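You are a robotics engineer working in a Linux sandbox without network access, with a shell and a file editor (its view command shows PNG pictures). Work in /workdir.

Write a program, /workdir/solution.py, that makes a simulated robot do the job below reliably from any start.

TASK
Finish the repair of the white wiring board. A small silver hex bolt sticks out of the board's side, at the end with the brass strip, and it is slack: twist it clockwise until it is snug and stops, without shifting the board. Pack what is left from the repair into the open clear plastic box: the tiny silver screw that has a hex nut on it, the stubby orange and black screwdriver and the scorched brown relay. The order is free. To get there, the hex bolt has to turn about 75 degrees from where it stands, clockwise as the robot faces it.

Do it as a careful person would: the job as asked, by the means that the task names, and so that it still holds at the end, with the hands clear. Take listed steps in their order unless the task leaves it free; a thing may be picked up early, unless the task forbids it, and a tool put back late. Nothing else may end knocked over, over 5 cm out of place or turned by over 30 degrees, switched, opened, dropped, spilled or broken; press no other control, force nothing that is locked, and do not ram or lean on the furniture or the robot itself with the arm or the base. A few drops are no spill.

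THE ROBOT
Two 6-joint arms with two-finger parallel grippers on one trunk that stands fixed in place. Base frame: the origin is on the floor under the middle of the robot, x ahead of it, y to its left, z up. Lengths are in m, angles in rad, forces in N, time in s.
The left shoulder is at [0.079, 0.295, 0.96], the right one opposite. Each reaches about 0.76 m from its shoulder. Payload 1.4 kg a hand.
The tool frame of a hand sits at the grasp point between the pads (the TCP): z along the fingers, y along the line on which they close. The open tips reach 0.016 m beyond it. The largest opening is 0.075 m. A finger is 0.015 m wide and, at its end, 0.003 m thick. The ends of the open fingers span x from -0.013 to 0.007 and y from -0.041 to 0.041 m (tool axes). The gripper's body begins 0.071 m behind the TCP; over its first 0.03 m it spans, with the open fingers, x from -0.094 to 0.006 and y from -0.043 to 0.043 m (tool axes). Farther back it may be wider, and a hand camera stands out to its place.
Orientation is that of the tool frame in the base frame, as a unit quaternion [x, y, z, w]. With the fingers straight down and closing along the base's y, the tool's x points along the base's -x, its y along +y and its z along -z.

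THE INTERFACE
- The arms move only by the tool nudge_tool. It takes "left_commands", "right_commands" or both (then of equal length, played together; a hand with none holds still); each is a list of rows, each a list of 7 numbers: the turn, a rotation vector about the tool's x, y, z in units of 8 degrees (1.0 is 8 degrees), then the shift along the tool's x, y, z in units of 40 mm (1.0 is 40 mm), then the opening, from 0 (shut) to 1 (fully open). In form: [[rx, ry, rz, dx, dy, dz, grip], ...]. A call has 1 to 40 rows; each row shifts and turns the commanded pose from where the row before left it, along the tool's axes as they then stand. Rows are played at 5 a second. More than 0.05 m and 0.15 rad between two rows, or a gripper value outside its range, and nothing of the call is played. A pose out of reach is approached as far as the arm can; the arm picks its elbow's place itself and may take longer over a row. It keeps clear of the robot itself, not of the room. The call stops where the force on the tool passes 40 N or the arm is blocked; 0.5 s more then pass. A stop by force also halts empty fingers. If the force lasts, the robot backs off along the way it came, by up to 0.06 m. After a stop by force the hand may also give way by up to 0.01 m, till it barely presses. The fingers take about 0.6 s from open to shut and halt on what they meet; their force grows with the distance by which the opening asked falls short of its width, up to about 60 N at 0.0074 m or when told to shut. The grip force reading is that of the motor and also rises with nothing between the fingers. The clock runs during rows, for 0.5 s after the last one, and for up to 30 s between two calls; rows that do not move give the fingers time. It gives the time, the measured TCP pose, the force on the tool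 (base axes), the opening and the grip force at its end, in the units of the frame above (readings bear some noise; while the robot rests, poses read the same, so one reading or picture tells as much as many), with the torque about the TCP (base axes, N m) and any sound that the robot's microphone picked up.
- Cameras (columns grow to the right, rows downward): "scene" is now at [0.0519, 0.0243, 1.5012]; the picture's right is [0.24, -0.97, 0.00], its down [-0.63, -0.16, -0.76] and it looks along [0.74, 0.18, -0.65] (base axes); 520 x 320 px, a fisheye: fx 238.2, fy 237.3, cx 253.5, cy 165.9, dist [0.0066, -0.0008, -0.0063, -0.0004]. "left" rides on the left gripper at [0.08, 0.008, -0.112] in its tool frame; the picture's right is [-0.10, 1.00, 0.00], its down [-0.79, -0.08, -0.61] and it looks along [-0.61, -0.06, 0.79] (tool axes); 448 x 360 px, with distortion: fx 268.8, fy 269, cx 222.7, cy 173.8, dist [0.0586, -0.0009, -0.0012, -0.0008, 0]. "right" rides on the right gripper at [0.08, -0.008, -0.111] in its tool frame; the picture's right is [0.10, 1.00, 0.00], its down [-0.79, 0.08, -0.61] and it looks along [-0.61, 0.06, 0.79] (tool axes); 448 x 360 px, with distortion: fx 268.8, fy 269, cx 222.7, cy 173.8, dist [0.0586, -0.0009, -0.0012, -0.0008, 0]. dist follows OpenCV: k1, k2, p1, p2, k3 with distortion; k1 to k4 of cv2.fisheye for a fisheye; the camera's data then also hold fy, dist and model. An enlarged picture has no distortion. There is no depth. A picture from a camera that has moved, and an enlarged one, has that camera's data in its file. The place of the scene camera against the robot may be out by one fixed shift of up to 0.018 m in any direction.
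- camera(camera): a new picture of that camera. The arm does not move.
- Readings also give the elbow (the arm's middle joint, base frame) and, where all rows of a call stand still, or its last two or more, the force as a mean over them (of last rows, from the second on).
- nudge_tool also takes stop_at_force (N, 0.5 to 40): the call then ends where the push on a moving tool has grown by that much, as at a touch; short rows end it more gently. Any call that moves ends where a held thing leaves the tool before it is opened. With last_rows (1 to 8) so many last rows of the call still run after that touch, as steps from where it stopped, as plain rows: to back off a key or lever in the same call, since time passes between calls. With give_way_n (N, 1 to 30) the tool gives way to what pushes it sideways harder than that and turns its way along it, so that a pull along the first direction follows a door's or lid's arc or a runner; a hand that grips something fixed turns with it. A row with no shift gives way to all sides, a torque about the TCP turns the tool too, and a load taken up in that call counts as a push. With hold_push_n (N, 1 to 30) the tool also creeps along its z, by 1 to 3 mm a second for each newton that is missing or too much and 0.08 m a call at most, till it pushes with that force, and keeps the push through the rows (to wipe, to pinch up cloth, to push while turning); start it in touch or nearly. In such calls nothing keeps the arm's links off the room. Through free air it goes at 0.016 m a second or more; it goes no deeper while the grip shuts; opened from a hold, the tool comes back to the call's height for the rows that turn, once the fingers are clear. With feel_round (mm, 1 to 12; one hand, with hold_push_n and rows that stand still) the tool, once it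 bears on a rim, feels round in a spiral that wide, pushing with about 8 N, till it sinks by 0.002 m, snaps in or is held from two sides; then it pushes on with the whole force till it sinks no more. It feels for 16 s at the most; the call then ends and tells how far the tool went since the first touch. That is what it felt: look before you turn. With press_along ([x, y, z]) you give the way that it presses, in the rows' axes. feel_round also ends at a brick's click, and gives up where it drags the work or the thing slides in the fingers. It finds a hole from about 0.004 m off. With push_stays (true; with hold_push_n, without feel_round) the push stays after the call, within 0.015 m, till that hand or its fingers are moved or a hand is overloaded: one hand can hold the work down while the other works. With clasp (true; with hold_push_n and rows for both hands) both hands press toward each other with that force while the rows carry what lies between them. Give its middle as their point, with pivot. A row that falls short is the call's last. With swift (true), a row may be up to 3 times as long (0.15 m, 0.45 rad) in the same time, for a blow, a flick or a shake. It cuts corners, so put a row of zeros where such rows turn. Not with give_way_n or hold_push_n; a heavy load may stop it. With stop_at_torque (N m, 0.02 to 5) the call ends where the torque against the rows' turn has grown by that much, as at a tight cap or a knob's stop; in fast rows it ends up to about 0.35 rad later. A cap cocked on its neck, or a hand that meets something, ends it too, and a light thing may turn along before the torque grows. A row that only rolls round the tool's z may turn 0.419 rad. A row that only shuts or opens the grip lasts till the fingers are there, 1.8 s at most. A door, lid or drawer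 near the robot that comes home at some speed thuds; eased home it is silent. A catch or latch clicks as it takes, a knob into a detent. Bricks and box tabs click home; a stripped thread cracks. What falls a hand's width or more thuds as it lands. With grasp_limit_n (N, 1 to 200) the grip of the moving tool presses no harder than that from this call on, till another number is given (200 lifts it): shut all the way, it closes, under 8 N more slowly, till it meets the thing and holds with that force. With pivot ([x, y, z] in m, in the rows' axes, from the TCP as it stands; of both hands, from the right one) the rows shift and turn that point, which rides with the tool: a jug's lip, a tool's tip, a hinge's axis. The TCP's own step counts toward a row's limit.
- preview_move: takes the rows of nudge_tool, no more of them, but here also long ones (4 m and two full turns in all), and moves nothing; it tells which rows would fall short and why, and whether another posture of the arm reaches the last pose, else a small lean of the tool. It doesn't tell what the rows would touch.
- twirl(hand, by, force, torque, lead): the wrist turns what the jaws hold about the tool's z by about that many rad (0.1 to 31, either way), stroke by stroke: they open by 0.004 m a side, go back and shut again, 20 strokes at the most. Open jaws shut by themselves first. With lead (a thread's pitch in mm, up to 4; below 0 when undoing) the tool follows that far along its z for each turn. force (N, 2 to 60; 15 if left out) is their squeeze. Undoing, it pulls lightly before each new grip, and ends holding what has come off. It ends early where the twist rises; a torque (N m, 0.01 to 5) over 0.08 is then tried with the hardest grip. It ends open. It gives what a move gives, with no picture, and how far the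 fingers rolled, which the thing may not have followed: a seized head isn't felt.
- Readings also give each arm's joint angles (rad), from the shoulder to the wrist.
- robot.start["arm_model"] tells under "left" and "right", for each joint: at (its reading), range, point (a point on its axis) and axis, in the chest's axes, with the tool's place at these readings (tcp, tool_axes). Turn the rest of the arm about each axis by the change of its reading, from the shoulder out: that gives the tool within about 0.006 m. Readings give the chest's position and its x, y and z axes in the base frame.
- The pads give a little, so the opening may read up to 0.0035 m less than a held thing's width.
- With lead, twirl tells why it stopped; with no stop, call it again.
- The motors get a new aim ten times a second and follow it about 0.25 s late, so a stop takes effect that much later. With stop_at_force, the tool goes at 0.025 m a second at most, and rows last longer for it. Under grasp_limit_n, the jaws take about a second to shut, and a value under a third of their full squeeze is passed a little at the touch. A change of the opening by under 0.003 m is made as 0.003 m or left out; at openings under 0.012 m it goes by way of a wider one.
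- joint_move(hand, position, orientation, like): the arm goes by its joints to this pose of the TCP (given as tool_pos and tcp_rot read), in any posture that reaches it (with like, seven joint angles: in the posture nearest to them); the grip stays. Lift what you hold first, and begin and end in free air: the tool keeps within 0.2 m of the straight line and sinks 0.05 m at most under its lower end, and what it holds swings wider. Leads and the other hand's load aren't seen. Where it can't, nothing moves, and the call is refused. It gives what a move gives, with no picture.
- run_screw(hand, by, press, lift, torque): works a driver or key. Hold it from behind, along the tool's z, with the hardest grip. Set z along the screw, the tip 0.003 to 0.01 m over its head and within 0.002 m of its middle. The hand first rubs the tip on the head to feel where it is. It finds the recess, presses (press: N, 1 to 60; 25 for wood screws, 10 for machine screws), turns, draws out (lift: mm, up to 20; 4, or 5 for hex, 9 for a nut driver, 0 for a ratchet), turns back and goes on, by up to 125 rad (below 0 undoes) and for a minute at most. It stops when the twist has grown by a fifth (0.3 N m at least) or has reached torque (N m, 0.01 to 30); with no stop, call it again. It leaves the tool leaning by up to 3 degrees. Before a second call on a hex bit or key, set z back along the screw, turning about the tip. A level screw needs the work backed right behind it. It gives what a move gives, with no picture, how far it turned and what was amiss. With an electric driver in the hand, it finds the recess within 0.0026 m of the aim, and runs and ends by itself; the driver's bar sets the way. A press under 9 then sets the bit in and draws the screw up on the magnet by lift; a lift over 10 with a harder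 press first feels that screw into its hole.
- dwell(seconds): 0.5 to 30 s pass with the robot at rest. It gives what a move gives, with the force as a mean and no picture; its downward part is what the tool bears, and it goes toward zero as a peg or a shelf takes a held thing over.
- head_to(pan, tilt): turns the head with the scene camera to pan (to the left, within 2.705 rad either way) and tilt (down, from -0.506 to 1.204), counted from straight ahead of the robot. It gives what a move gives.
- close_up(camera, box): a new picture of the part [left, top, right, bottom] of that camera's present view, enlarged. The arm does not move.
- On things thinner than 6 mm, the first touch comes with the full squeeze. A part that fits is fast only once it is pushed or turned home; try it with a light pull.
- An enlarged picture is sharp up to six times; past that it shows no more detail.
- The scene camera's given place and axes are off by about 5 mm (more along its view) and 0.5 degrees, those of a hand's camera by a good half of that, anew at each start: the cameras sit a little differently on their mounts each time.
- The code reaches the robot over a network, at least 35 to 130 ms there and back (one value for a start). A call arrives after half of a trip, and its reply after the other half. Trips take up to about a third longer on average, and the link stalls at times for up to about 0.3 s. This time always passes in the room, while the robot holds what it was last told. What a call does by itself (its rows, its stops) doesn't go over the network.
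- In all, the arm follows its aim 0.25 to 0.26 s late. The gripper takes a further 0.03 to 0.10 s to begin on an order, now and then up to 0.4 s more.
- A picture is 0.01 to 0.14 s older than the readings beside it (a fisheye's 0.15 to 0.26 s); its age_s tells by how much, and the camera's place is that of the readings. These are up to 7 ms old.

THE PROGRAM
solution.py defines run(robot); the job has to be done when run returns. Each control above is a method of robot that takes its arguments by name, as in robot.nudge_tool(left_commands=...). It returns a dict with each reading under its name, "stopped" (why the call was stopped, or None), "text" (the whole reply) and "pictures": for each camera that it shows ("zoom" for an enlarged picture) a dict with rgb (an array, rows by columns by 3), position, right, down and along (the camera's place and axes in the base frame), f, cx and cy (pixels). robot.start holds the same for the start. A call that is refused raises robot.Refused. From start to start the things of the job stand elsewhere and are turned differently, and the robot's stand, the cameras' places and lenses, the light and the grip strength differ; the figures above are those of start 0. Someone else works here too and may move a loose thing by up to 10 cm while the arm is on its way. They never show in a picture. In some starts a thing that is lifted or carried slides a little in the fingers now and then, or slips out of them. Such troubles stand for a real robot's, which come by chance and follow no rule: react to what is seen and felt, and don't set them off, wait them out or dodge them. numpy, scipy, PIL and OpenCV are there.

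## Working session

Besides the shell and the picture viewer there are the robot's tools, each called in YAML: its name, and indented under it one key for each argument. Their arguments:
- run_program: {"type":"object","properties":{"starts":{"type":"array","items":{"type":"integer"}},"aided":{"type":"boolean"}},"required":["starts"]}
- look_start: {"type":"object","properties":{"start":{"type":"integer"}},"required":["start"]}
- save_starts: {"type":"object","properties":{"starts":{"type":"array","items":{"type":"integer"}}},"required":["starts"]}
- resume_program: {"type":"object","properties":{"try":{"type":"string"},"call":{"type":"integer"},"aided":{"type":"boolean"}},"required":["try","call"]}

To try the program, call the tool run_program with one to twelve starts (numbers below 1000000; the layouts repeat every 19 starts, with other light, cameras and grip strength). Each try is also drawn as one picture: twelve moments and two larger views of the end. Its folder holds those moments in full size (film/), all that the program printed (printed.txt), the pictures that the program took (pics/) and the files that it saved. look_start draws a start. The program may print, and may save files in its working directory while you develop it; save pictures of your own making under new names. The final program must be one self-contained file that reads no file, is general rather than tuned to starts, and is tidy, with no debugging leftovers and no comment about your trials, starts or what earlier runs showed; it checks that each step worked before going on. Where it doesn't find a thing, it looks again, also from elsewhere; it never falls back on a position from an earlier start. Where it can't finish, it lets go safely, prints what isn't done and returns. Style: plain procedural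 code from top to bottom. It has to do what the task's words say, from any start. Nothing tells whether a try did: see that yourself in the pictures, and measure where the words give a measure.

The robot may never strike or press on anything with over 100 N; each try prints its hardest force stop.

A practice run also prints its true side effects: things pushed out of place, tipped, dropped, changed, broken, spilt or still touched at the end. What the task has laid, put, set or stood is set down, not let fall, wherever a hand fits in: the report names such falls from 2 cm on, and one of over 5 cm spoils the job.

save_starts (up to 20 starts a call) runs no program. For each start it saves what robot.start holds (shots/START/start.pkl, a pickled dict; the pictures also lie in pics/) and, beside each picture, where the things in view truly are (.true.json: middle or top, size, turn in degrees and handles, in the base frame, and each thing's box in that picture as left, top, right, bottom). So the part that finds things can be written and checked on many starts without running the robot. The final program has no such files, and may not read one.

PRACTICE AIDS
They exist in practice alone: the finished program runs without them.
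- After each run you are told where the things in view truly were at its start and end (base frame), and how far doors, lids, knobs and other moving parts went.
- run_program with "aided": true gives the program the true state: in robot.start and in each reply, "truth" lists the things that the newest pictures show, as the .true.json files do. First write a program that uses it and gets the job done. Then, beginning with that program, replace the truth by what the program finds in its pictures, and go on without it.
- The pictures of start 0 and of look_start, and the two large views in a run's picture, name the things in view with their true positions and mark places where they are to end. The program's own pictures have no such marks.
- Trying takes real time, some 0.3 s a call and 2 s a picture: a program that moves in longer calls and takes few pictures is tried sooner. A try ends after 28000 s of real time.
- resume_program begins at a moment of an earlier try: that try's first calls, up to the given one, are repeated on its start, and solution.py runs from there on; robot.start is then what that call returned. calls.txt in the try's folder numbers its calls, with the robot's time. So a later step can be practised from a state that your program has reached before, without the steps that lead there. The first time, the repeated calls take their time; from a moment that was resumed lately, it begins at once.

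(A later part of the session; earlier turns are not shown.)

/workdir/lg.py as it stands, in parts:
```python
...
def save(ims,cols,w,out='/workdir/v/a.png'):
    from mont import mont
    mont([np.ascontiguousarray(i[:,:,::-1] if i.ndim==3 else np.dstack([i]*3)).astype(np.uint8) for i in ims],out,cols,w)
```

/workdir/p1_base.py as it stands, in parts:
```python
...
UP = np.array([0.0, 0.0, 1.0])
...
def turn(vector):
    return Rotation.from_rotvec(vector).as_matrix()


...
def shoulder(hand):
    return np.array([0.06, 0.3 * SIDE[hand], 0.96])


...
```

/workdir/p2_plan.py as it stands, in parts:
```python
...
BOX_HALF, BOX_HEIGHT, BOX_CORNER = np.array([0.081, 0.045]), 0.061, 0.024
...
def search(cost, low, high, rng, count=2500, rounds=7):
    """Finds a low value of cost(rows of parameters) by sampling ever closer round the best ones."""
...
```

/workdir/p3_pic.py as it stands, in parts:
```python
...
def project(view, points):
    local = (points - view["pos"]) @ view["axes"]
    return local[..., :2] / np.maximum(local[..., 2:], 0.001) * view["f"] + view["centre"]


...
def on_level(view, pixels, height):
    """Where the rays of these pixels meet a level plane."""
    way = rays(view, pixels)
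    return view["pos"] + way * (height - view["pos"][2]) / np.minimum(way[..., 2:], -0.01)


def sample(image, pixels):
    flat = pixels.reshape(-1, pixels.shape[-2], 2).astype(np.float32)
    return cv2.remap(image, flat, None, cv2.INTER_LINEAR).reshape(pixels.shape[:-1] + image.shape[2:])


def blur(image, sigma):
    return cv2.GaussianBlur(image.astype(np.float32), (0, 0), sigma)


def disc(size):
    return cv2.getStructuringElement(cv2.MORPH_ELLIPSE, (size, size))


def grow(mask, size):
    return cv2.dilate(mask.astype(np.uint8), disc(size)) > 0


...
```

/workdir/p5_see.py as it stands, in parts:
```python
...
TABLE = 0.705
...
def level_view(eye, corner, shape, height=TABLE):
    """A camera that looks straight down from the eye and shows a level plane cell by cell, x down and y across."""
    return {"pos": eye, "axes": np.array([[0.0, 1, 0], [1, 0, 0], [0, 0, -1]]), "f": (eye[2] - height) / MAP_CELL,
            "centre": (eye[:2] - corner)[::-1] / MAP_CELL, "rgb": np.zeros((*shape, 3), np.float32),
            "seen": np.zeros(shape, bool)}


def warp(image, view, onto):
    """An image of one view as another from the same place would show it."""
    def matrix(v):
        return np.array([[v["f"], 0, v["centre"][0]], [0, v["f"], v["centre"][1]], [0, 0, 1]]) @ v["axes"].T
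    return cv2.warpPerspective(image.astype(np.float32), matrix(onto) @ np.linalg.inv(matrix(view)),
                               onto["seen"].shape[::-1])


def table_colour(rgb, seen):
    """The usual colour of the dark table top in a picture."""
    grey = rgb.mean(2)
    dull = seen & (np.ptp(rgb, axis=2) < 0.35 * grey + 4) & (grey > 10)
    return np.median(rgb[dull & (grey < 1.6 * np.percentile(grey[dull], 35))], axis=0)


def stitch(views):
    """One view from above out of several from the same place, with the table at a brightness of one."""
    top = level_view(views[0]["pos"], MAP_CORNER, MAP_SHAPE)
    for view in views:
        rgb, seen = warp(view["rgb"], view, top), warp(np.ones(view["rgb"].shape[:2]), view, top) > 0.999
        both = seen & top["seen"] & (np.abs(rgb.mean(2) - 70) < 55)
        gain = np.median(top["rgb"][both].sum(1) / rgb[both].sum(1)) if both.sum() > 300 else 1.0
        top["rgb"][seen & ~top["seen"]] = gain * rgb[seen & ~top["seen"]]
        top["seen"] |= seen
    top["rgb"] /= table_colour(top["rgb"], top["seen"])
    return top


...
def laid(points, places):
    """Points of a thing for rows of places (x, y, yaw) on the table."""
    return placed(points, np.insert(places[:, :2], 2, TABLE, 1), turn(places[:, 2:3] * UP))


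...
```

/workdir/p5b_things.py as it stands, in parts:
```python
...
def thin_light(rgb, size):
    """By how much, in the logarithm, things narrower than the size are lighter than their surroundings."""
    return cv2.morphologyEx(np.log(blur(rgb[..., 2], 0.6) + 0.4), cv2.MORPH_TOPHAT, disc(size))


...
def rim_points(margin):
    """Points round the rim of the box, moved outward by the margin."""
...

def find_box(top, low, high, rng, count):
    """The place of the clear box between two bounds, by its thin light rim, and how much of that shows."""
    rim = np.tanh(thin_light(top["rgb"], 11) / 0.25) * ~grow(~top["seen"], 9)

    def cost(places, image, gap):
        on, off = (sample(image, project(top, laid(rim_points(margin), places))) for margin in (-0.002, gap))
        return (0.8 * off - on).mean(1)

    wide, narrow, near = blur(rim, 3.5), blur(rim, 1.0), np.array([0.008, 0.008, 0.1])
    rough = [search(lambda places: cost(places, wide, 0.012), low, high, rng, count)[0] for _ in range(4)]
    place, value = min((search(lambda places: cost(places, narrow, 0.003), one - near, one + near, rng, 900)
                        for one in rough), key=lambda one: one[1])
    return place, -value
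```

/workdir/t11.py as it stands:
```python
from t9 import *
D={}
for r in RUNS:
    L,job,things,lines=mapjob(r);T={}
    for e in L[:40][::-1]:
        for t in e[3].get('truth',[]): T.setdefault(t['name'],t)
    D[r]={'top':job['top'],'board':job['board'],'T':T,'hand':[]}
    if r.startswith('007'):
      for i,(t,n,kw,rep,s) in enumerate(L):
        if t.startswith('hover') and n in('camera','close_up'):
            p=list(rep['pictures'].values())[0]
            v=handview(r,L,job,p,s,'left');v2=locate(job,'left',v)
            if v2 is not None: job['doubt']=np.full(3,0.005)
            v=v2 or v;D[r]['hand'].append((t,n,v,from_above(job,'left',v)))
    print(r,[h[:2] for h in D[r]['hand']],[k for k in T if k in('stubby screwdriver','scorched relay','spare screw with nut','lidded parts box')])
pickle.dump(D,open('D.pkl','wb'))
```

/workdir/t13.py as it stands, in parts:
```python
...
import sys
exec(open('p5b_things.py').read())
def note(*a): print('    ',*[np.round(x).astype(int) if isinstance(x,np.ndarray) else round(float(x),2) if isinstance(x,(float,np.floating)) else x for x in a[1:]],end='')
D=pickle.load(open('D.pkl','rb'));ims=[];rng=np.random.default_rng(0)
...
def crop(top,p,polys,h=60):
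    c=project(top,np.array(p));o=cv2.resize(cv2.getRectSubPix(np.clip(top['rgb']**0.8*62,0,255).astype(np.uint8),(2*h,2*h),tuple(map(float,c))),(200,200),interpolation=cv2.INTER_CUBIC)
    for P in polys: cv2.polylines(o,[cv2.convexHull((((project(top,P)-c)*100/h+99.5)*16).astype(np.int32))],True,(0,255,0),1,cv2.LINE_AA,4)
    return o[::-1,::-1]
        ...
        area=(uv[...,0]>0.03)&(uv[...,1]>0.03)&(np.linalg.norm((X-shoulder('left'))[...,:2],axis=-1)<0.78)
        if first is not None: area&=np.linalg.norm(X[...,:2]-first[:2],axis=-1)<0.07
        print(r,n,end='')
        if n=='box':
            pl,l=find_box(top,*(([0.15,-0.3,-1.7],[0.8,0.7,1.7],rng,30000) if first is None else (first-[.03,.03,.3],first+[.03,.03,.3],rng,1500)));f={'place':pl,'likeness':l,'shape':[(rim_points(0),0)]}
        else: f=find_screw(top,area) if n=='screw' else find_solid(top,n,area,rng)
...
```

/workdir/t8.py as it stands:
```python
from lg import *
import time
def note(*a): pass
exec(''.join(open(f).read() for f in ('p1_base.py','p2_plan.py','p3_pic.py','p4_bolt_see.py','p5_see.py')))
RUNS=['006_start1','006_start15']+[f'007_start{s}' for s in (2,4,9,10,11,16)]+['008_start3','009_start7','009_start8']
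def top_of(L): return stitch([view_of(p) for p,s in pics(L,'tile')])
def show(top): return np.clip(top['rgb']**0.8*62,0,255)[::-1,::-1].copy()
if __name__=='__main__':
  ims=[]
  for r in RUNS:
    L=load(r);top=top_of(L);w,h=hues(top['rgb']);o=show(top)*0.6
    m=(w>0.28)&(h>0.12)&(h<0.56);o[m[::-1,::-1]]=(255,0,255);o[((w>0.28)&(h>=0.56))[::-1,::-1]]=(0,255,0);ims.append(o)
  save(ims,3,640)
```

View /workdir/v/a.png

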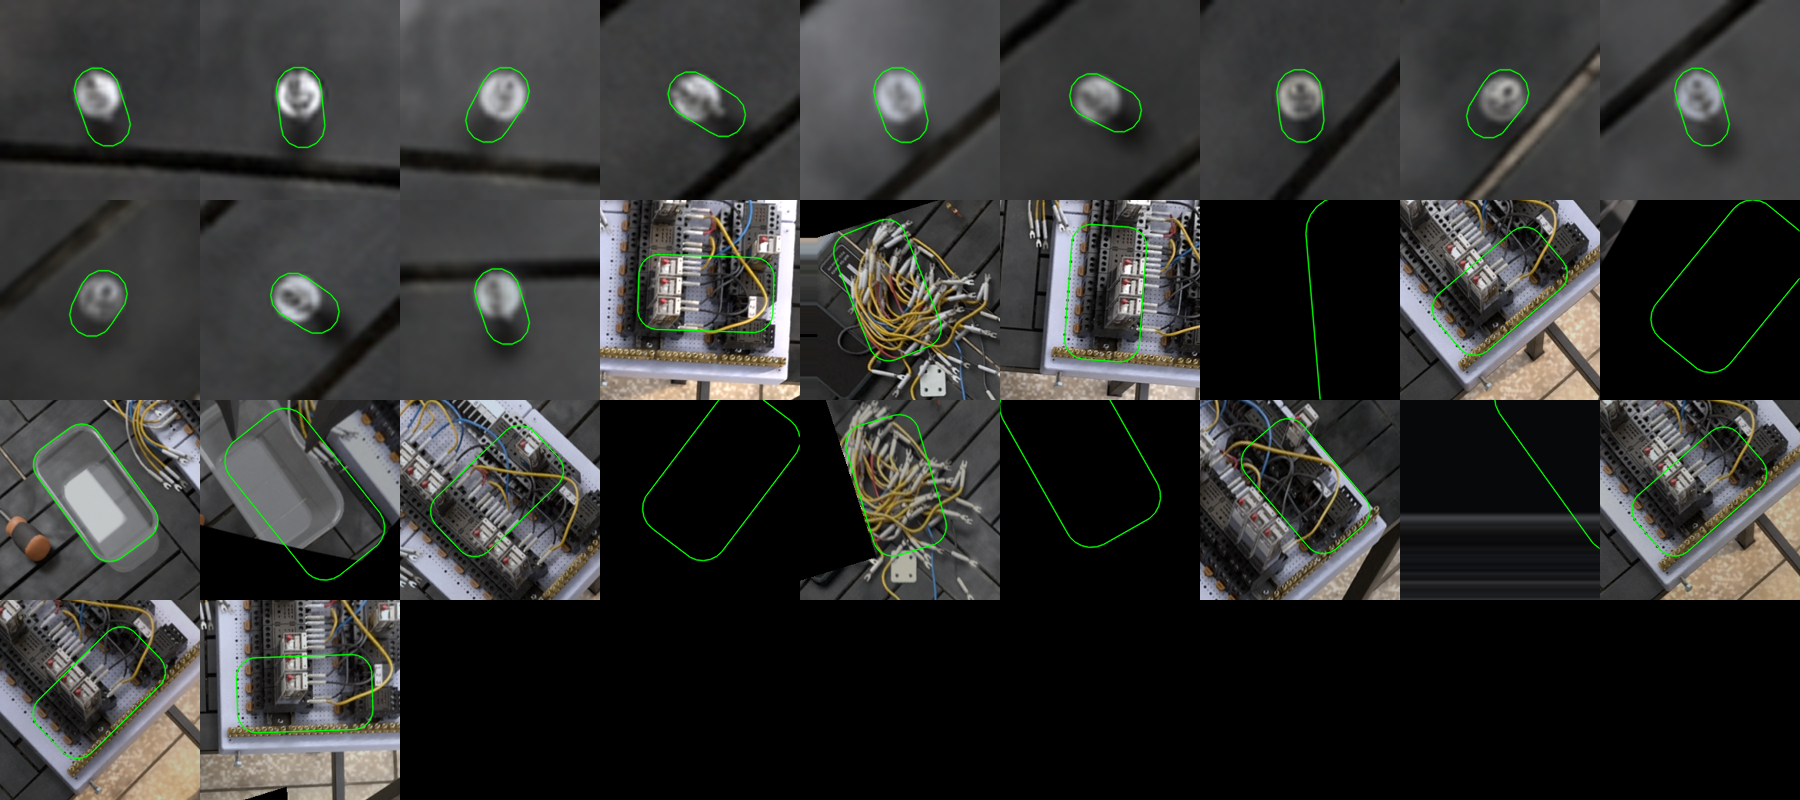

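```bash
cd /workdir && python3 - <<'EOF'
s=open('p5b_things.py').read()
s=s[:s.index('def find_box')]+'''def find_box(top, area, yaws, rng):
    """The place of the clear box by its thin light rim, and how much of that shows."""
    tint = np.ptp(blur(top["rgb"], 1.0), axis=2) / (top["rgb"].mean(2) + 0.3)
    rim = np.tanh(thin_light(top["rgb"], 11) / 0.2) * ~grow(~top["seen"] | (tint > 0.4), 7)
    coarse, level = blur(rim, 2.0)[::3, ::3], TABLE + BOX_HEIGHT
    scale = top["f"] / (top["pos"][2] - level) / 3
    rough = []
    for yaw in yaws:
        pattern = np.zeros((81, 81), np.float32)
        for margin, weight in ((-0.002, 1.0), (0.008, -1.0)):
            cells = np.round(40 + scale * rim_points(margin) @ turn(-yaw * UP)).astype(int)
            pattern[cells[:, 0], cells[:, 1]] = weight
        score = cv2.filter2D(coarse, -1, pattern) * area[::3, ::3]
        rough.append((score.max(), *on_level(top, 3.0 * np.array(cv2.minMaxLoc(score)[3]), level)[:2], yaw))
    fine, near = blur(rim, 1.0), np.array([0.007, 0.007, 0.08])

    def cost(places):
        on, off = (sample(fine, project(top, laid(rim_points(margin), places))) for margin in (-0.002, 0.003))
        return (off - on).mean(1)

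    place, value = min((search(cost, one[1:] - near, one[1:] + near, rng, 900) for one in np.array(sorted(rough)[-5:])),
                       key=lambda one: one[1])
    return place, -value
'''
open('p5b_things.py','w').write(s)
s=open('t13.py').read()
a=s.index("            pl,l=find_box");b=s.index(";f={'place'")
s=s[:a]+"""            if first is not None:
                o=top;top=level_view(o['pos'],o['pos'][:2]-0.3,(600,600),TABLE+BOX_HEIGHT);top['rgb']=warp(o['rgb'],o,top);top['seen']=warp(o['seen'],o,top)>0.99
                area=np.linalg.norm(on_level(top,np.moveaxis(np.indices(top['seen'].shape)[::-1],0,-1),TABLE+BOX_HEIGHT)[...,:2]-first[:2],axis=-1)<0.04
            pl,l=find_box(top,area,np.arange(0,np.pi,0.07) if first is None else first[2]+np.linspace(-.14,.14,5),rng);print(' %.1fs'%(time.time()-t),end='')"""+s[b:]
open('t13.py','w').write(s)
EOF
python3 t13.py box | cut -c1-170 | tail -22
```

```text
006_start1 box 0.7s  like 0.40 [0. 0. 0.] vs truth [16.   2.1] 178
006_start15 box 0.7s  like 0.49 [0. 0. 0.] vs truth [-2.5 -3. ] -180
007_start2 box 0.6s  like 0.51 [0. 0. 0.] vs truth [-2.1 -1.2] 1
007_start2 box 0.1s  like 0.23 [-0.4  1.6 -1.6] vs truth [-2.6  0.4] -0
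007_start4 box 0.6s  like 0.46 [0. 0. 0.] vs truth [-3.3  4.2] -1
007_start4 box 0.2s  like 0.36 [-0.   2.8  0.7] vs truth [-1.5  6.4] -1
007_start9 box 0.6s  like 0.75 [0. 0. 0.] vs truth [-4.5  3. ] -180
007_start9 box 0.2s  like 0.30 [-3.2  5.5 -1.9] vs truth [-3.5  9.3] 178
007_start10 box 0.6s  like 0.36 [0. 0. 0.] vs truth [-1.6 -1.6] 1
007_start10 box 0.2s  like 0.27 [-0.8  1.  -1.1] vs truth [-1.4 -0.4] -1
007_start11 box 0.6s  like 0.47 [0. 0. 0.] vs truth [-0.8 13.9] 1
007_start11 box 0.2s  like 0.27 [ 0.7 -3.7 -0.2] vs truth [-3.1 10.9] 1
007_start16 box 0.6s  like 0.67 [0. 0. 0.] vs truth [-1.8 -2.1] 0
007_start16 box 0.2s  like 0.38 [ 1.2  2.1 -0.5] vs truth [ 0.4 -1.3] -0
008_start3 box 0.6s  like 0.46 [0. 0. 0.] vs truth [-5.7  4.6] -179
009_start7 box 0.6s  like 0.39 [0. 0. 0.] vs truth [-5.8  4.2] -179
009_start8 box 0.6s  like 0.45 [0. 0. 0.] vs truth [170.1 547.1] -5
```

View /workdir/v/a.png

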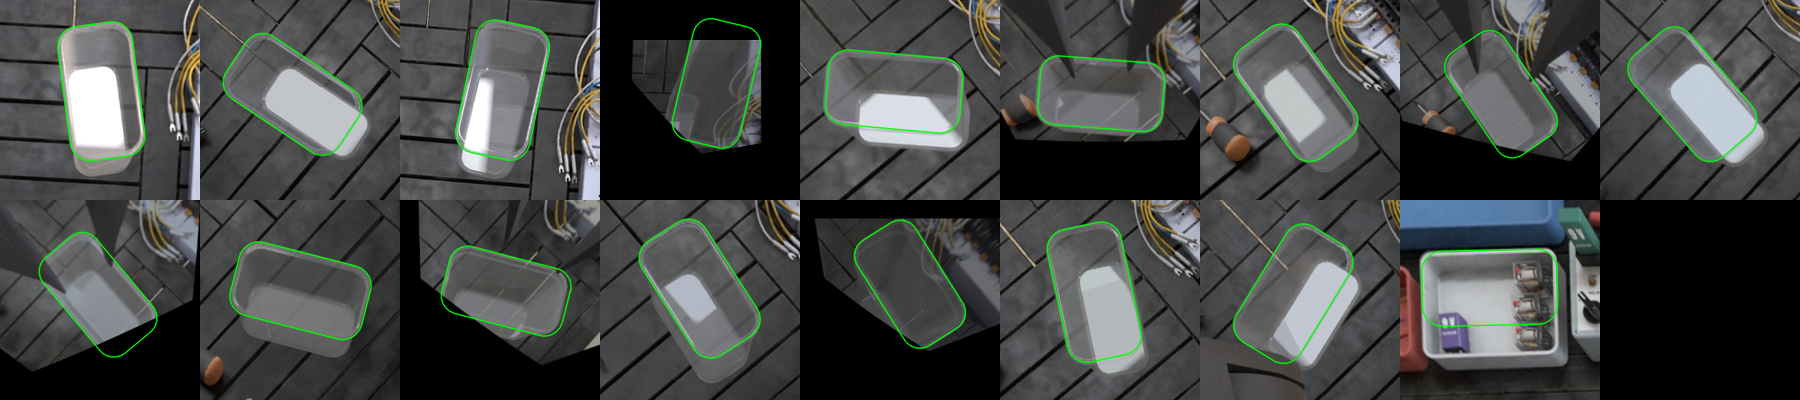

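```bash
cd /workdir && python3 -c "import scipy;print(scipy.__version__)" && python3 - <<'EOF'
s=open('p5b_things.py').read()
s=s.replace("""    rim = np.tanh(thin_light(top["rgb"], 11) / 0.2) * ~grow(~top["seen"] | (tint > 0.4), 7)
""","""    ground = cv2.morphologyEx(blur(top["rgb"][..., 2], 0.6), cv2.MORPH_OPEN, disc(11))
    rim = np.tanh(thin_light(top["rgb"], 11) / 0.2) * np.clip(3.0 - ground, 0, 1)
    rim *= ~grow(~top["seen"] | (tint > 0.4), 7)
""")
open('p5b_things.py','w').write(s)
EOF
python3 t13.py box | cut -c1-170 | tail -22
cat > t14.py <<'EOF'
from t13 import *
for r,d in D.items():
    top=d['top'];X=cells(top);uv=(X-d['board'][0])@turn(d['board'][1]*UP)
    area=(uv[...,0]>0.03)&(uv[...,1]>0.03)&(np.linalg.norm((X-shoulder('left'))[...,:2],axis=-1)<0.78)
    pl,l=find_box(top,area,np.arange(0,np.pi,0.07),rng)
    p2,l2=find_box(top,area&(np.linalg.norm(X[...,:2]-pl[:2],axis=-1)>0.16),np.arange(0,np.pi,0.07),rng);print(r,round(l,2),round(l2,2),p2)
EOF
python3 t14.py
```

```text
1.16.1
006_start1 box 0.8s  like 0.33 [0. 0. 0.] vs truth [182.1 531.2] -15
006_start15 box 0.7s  like 0.51 [0. 0. 0.] vs truth [-2.7 -3. ] -180
007_start2 box 0.7s  like 0.43 [0. 0. 0.] vs truth [-2.5 -0.7] 1
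007_start2 box 0.2s  like 0.23 [-0.1  1.1 -0.9] vs truth [-2.7  0.4] -0
007_start4 box 0.7s  like 0.40 [0. 0. 0.] vs truth [-3.5  4.3] -1
007_start4 box 0.2s  like 0.34 [0.2 2.8 0.9] vs truth [-1.5  6.3] -1
007_start9 box 0.7s  like 0.74 [0. 0. 0.] vs truth [-4.6  3.1] -180
007_start9 box 0.2s  like 0.30 [-3.2  5.6 -1.8] vs truth [-3.5  9.4] 178
007_start10 box 0.8s  like 0.33 [0. 0. 0.] vs truth [-2.1 -1.6] 0
007_start10 box 0.2s  like 0.24 [-0.8  1.8 -0.5] vs truth [-1.3  0.1] -0
007_start11 box 0.7s  like 0.47 [0. 0. 0.] vs truth [-0.8 13.9] 1
007_start11 box 0.2s  like 0.27 [ 0.7 -3.7 -0.3] vs truth [-3.1 10.9] 0
007_start16 box 0.7s  like 0.60 [0. 0. 0.] vs truth [-1.9 -1.9] -0
007_start16 box 0.2s  like 0.38 [ 1.4  2.  -0.2] vs truth [ 0.5 -1.3] -0
008_start3 box 0.7s  like 0.44 [0. 0. 0.] vs truth [-5.8  4.6] -179
009_start7 box 0.7s  like 0.39 [0. 0. 0.] vs truth [-6.   4.2] -179
009_start8 box 0.7s  like 0.35 [0. 0. 0.] vs truth [170.1 545.9] -4
006_start1 0.33 0.32 [ 0.4993 -0.0472  0.1329]
006_start15 0.51 0.22 [0.5755 0.6863 0.8586]
007_start2 0.43 0.32 [0.7332 0.4045 3.0294]
007_start4 0.4 0.24 [0.6306 0.5398 0.1157]
007_start9 0.74 0.24 [0.6586 0.5292 0.4093]
007_start10 0.33 0.18 [0.4848 0.6687 1.3127]
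007_start11 0.47 0.25 [0.3329 0.2261 2.4099]
007_start16 0.61 0.26 [0.5488 0.4697 0.4745]
008_start3 0.44 0.23 [0.6174 0.5636 0.1169]
009_start7 0.39 0.24 [0.527  0.5682 0.1861]
009_start8 0.35 0.35 [0.4292 0.6407 0.0294]
```

```bash
cd /workdir && cat > t14.py <<'EOF'
from t13 import *
for r,d in D.items():
    top=d['top'];X=cells(top);uv=(X-d['board'][0])@turn(d['board'][1]*UP)
    area=(uv[...,0]>0.03)&(uv[...,1]>0.03)&(np.linalg.norm((X-shoulder('left'))[...,:2],axis=-1)<0.78)
    pl,l=find_box(top,area,np.arange(0,np.pi,0.07),rng)
    p2,l2=find_box(top,area&(np.linalg.norm(X[...,:2]-pl[:2],axis=-1)>0.16),np.arange(0,np.pi,0.07),rng);print(r,round(l,2),round(l2,2),pl,end='')
    for p in (pl,p2):
        print(' |',*[np.percentile(sample(top['rgb'][...,2],project(top,laid(rim_points(m),p[None]))),[20,50,80]).round(1) for m in (-0.012,0.008)],end='')
        ims.append(crop(top,[*p[:2],0.75],[laid(rim_points(0),p[None])[0]],130))
    print()
save(ims,8,200)
EOF
python3 t14.py
```

```text
006_start1 0.33 0.32 [0.6928 0.4724 3.0549] | [0.  0.5 1.3] [0.  0.1 1.1] | [1.7 2.6 6.1] [1.3 1.5 1.8]
006_start15 0.51 0.22 [0.3386 0.4253 0.9857] | [1.5 1.8 2.6] [1.3 1.4 1.8] | [0.5 0.8 2.1] [0.3 0.8 1.5]
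007_start2 0.43 0.32 [ 0.5728 -0.121   2.9291] | [1.5 2.3 3.3] [1.2 1.3 1.6] | [0.  0.7 1.5] [0.  0.3 1. ]
007_start4 0.4 0.24 [0.4971 0.3419 1.4787] | [1.5 2.2 5.2] [1.3 1.5 5. ] | [0.7 1.1 1.7] [0.6 1.  1.3]
007_start9 0.74 0.24 [0.4252 0.2563 0.6313] | [1.4 1.8 2.6] [1.2 1.4 1.7] | [0.5 1.1 2.3] [0.4 1.  1.9]
007_start10 0.33 0.18 [0.3496 0.4384 0.7143] | [1.7 2.1 4.8] [1.2 1.5 1.7] | [0.7 1.  1.2] [0.5 0.9 1.2]
007_start11 0.47 0.25 [ 0.5195 -0.0028  1.3211] | [1.2 1.5 2.3] [0.8 1.1 1.7] | [1.2 1.3 1.5] [0.1 0.5 1.2]
007_start16 0.61 0.26 [0.6556 0.0411 0.5711] | [1.6 1.7 2.4] [1.2 1.4 1.8] | [0.9 1.3 3.3] [0.  0.4 2.1]
008_start3 0.44 0.23 [0.4543 0.3246 0.2131] | [1.5 2.1 3.9] [1.3 1.4 1.5] | [0.8 1.  1.6] [0.6 0.9 1.2]
009_start7 0.39 0.24 [0.3805 0.387  2.5954] | [1.4 1.8 4.6] [1.1 1.4 4.5] | [0.8 1.1 1.9] [0.5 0.9 1.3]
009_start8 0.35 0.35 [0.6793 0.5614 1.6007] | [1.3 2.2 3.4] [0.6 1.  2.7] | [0.4 0.5 0.7] [0.4 0.6 0.8]
```

View /workdir/v/a.png

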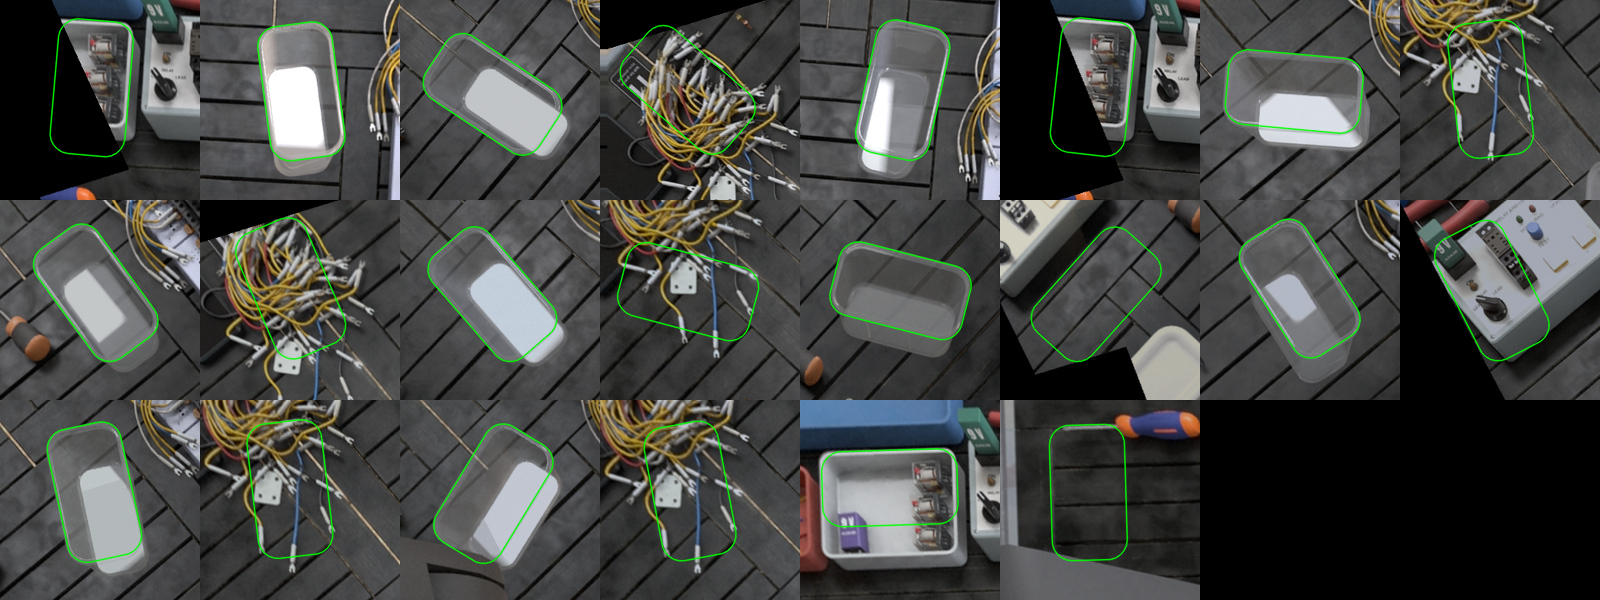

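```bash
cd /workdir && python3 - <<'EOF'
s=open('p5_see.py').read()
a=s.index('def table_colour');b=s.index('def stitch')
s=s[:a]+'''def evened(top):
    """The view with the light evened out, so that the dark table top is a grey of brightness one all over."""
    rgb, seen = top["rgb"][::6, ::6], top["seen"][::6, ::6]
    grey, light = rgb.mean(2), np.log(rgb + 0.5)
    dull = seen & (np.ptp(rgb, axis=2) < 0.35 * grey + 4) & (grey > 6)
    usual = np.median(light[dull & (grey < 1.6 * np.percentile(grey[dull], 35))], axis=0)
    level = np.zeros_like(light)
    for _ in range(4):
        weight = (dull & (np.abs((light - usual - level).mean(2)) < 0.4))[..., None].repeat(3, 2)
        level = blur(weight * (light - usual), 9) / (blur(weight, 9) + 0.01)
    return {**top, "rgb": top["rgb"] / cv2.resize(np.exp(usual + level), top["seen"].shape[::-1])}


'''+s[b:]
s=s.replace('''    top["rgb"] /= table_colour(top["rgb"], top["seen"])
    return top''','''    return evened(top)''')
open('p5_see.py','w').write(s)
s=open('p5b_things.py').read()
s=s[:s.index('def find_box')]+'''def find_box(top, area, yaws, rng):
    """The place of the clear box by its thin light rim with the table showing behind it, and how well that fits."""
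    light = np.log(blur(top["rgb"].mean(2), 0.7) + 0.3)
    clear = ~grow(~top["seen"] | (np.ptp(blur(top["rgb"], 1.0), axis=2) > 0.35 * np.exp(light)), 5)
    rim = np.tanh(thin_light(top["rgb"], 11) / 0.15) * clear
    coarse, level = blur(rim, 2.0)[::3, ::3], TABLE + BOX_HEIGHT
    scale = top["f"] / (top["pos"][2] - level) / 3
    rough = []
    for yaw in yaws:
        pattern = np.zeros((81, 81), np.float32)
        for margin, weight in ((-0.012, -0.5), (-0.002, 1.0), (0.007, -0.7)):
            cells = np.round(40 + scale * rim_points(margin) @ turn(-yaw * UP)).astype(int)
            pattern[cells[:, 0], cells[:, 1]] = weight
        score = cv2.filter2D(coarse, -1, pattern) * area[::3, ::3]
        rough.append((score.max(), *on_level(top, 3.0 * np.array(cv2.minMaxLoc(score)[3]), level)[:2], yaw))
    layers, near = np.dstack([light, clear]).astype(np.float32), np.array([0.006, 0.006, 0.07])
    rings = np.array([rim_points(margin) for margin in (-0.01, -0.004, -0.0015, 0.0025)])

    def cost(places):
        inner, first, second, outer = (sample(layers, project(top, laid(ring, places))) for ring in rings)
        ridge = np.maximum(first, second)[..., 0] - np.maximum(inner, outer)[..., 0]
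        edge, haze = second[..., 0] - outer[..., 0], np.percentile(inner[..., 0], 35, axis=1)
        fit = (np.tanh(ridge / 0.12) + np.tanh(edge / 0.3)) * second[..., 1] * outer[..., 1]
        return np.maximum(haze - 0.8, 0) + np.maximum(0.2 - haze, 0) - fit.mean(1) / 2

    place, value = min((search(cost, one[1:] - near, one[1:] + near, rng, 600) for one in np.array(sorted(rough)[-12:])),
                       key=lambda one: one[1])
    return place, -value
'''
open('p5b_things.py','w').write(s)
EOF
python3 t11.py >/dev/null && python3 t14.py && cp v/a.png v/b.png && python3 t13.py box | cut -c1-170 | tail -22
```

```text
006_start1 0.64 0.18 [ 0.4991 -0.048   0.1225] | [1.2 1.7 4.4] [1.  1.1 1.2] | [0.7 6.2 7.3] [0.7 1.1 5.6]
006_start15 0.76 0.25 [0.3433 0.4332 0.9762] | [1.  1.4 1.9] [1.  1.1 1.2] | [0.4 1.  1.1] [0.9 1.  1.1]
007_start2 0.77 0.14 [ 0.5739 -0.1215  2.8944] | [1.1 1.6 2.1] [0.8 1.  1.1] | [0.8 1.  1.1] [0.3 0.7 1. ]
007_start4 0.68 0.23 [0.4966 0.3423 1.5061] | [1.1 1.6 3.5] [1.  1.1 3.4] | [0.8 1.  1.1] [0.6 0.8 1. ]
007_start9 0.88 0.3 [0.4241 0.2569 0.6194] | [1.  1.3 2. ] [0.9 1.  1.1] | [1.  1.  1.1] [0.9 1.  1.1]
007_start10 0.53 0.25 [0.3498 0.4387 0.7204] | [1.2 1.7 3.3] [1.  1.1 1.2] | [1.  1.1 1.8] [0.5 1.  1.1]
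007_start11 0.77 0.21 [ 0.5197 -0.0033  1.3263] | [1.1 1.4 2.4] [0.9 1.  1.7] | [0.6 0.9 1.1] [0.7 1.  1.4]
007_start16 0.86 0.29 [0.6557 0.0404 0.5642] | [1.2 1.2 2. ] [0.9 1.  1.4] | [0.9 1.  1.1] [0.6 0.9 1. ]
008_start3 0.67 0.31 [0.4532 0.3255 0.21  ] | [1.1 1.4 2.9] [0.9 1.  1.2] | [1.  1.1 1.1] [0.9 1.  1.1]
009_start7 0.52 0.29 [0.3818 0.3872 2.5694] | [1.1 1.2 3.3] [0.9 1.  3.4] | [1.  1.  1.1] [0.9 1.  1.2]
009_start8 0.56 0.39 [0.5208 0.0089 1.6847] | [1.2 1.6 3.2] [0.9 1.  3.3] | [1.  1.5 3.4] [0.5 0.7 3.9]
006_start1 box 0.8s  like 0.64 [0. 0. 0.] vs truth [15.9  1.3] 177
006_start15 box 0.8s  like 0.76 [0. 0. 0.] vs truth [-4.4  4.1] 180
007_start2 box 0.8s  like 0.77 [0. 0. 0.] vs truth [-1.3 -1.1] -1
007_start2 box 0.2s  like 0.25 [-1.3  0.6  2.5] vs truth [-2.6 -0.6] 1
007_start4 box 0.8s  like 0.68 [0. 0. 0.] vs truth [-2.9  4.6] 0
007_start4 box 0.2s  like 0.55 [ 0.3  1.1 -0.9] vs truth [-2.   5.3] -1
007_start9 box 0.8s  like 0.88 [0. 0. 0.] vs truth [-4.9  4.2] 179
007_start9 box 0.2s  like 0.56 [-3.1  3.8 -0.4] vs truth [-5.   9.1] 179
007_start10 box 0.8s  like 0.53 [0. 0. 0.] vs truth [-1.9 -1.7] 1
007_start10 box 0.2s  like 0.45 [-2.3  2.1  0.1] vs truth [-1.9  1.4] 1
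007_start11 box 0.8s  like 0.77 [0. 0. 0.] vs truth [-0.7 12.9] 1
007_start11 box 0.2s  like 0.52 [0.1 1.4 0.1] vs truth [ 0.4 13.8] 1
007_start16 box 0.8s  like 0.86 [0. 0. 0.] vs truth [-2.5 -2.4] -1
007_start16 box 0.2s  like 0.50 [-1.   2.3  0. ] vs truth [-1.7 -0. ] -1
008_start3 box 0.8s  like 0.67 [0. 0. 0.] vs truth [-5.9  5.9] -179
009_start7 box 0.8s  like 0.52 [0. 0. 0.] vs truth [-4.4  3.3] 180
009_start8 box 0.8s  like 0.56 [0. 0. 0.] vs truth [-2.5 -2. ] 1
```

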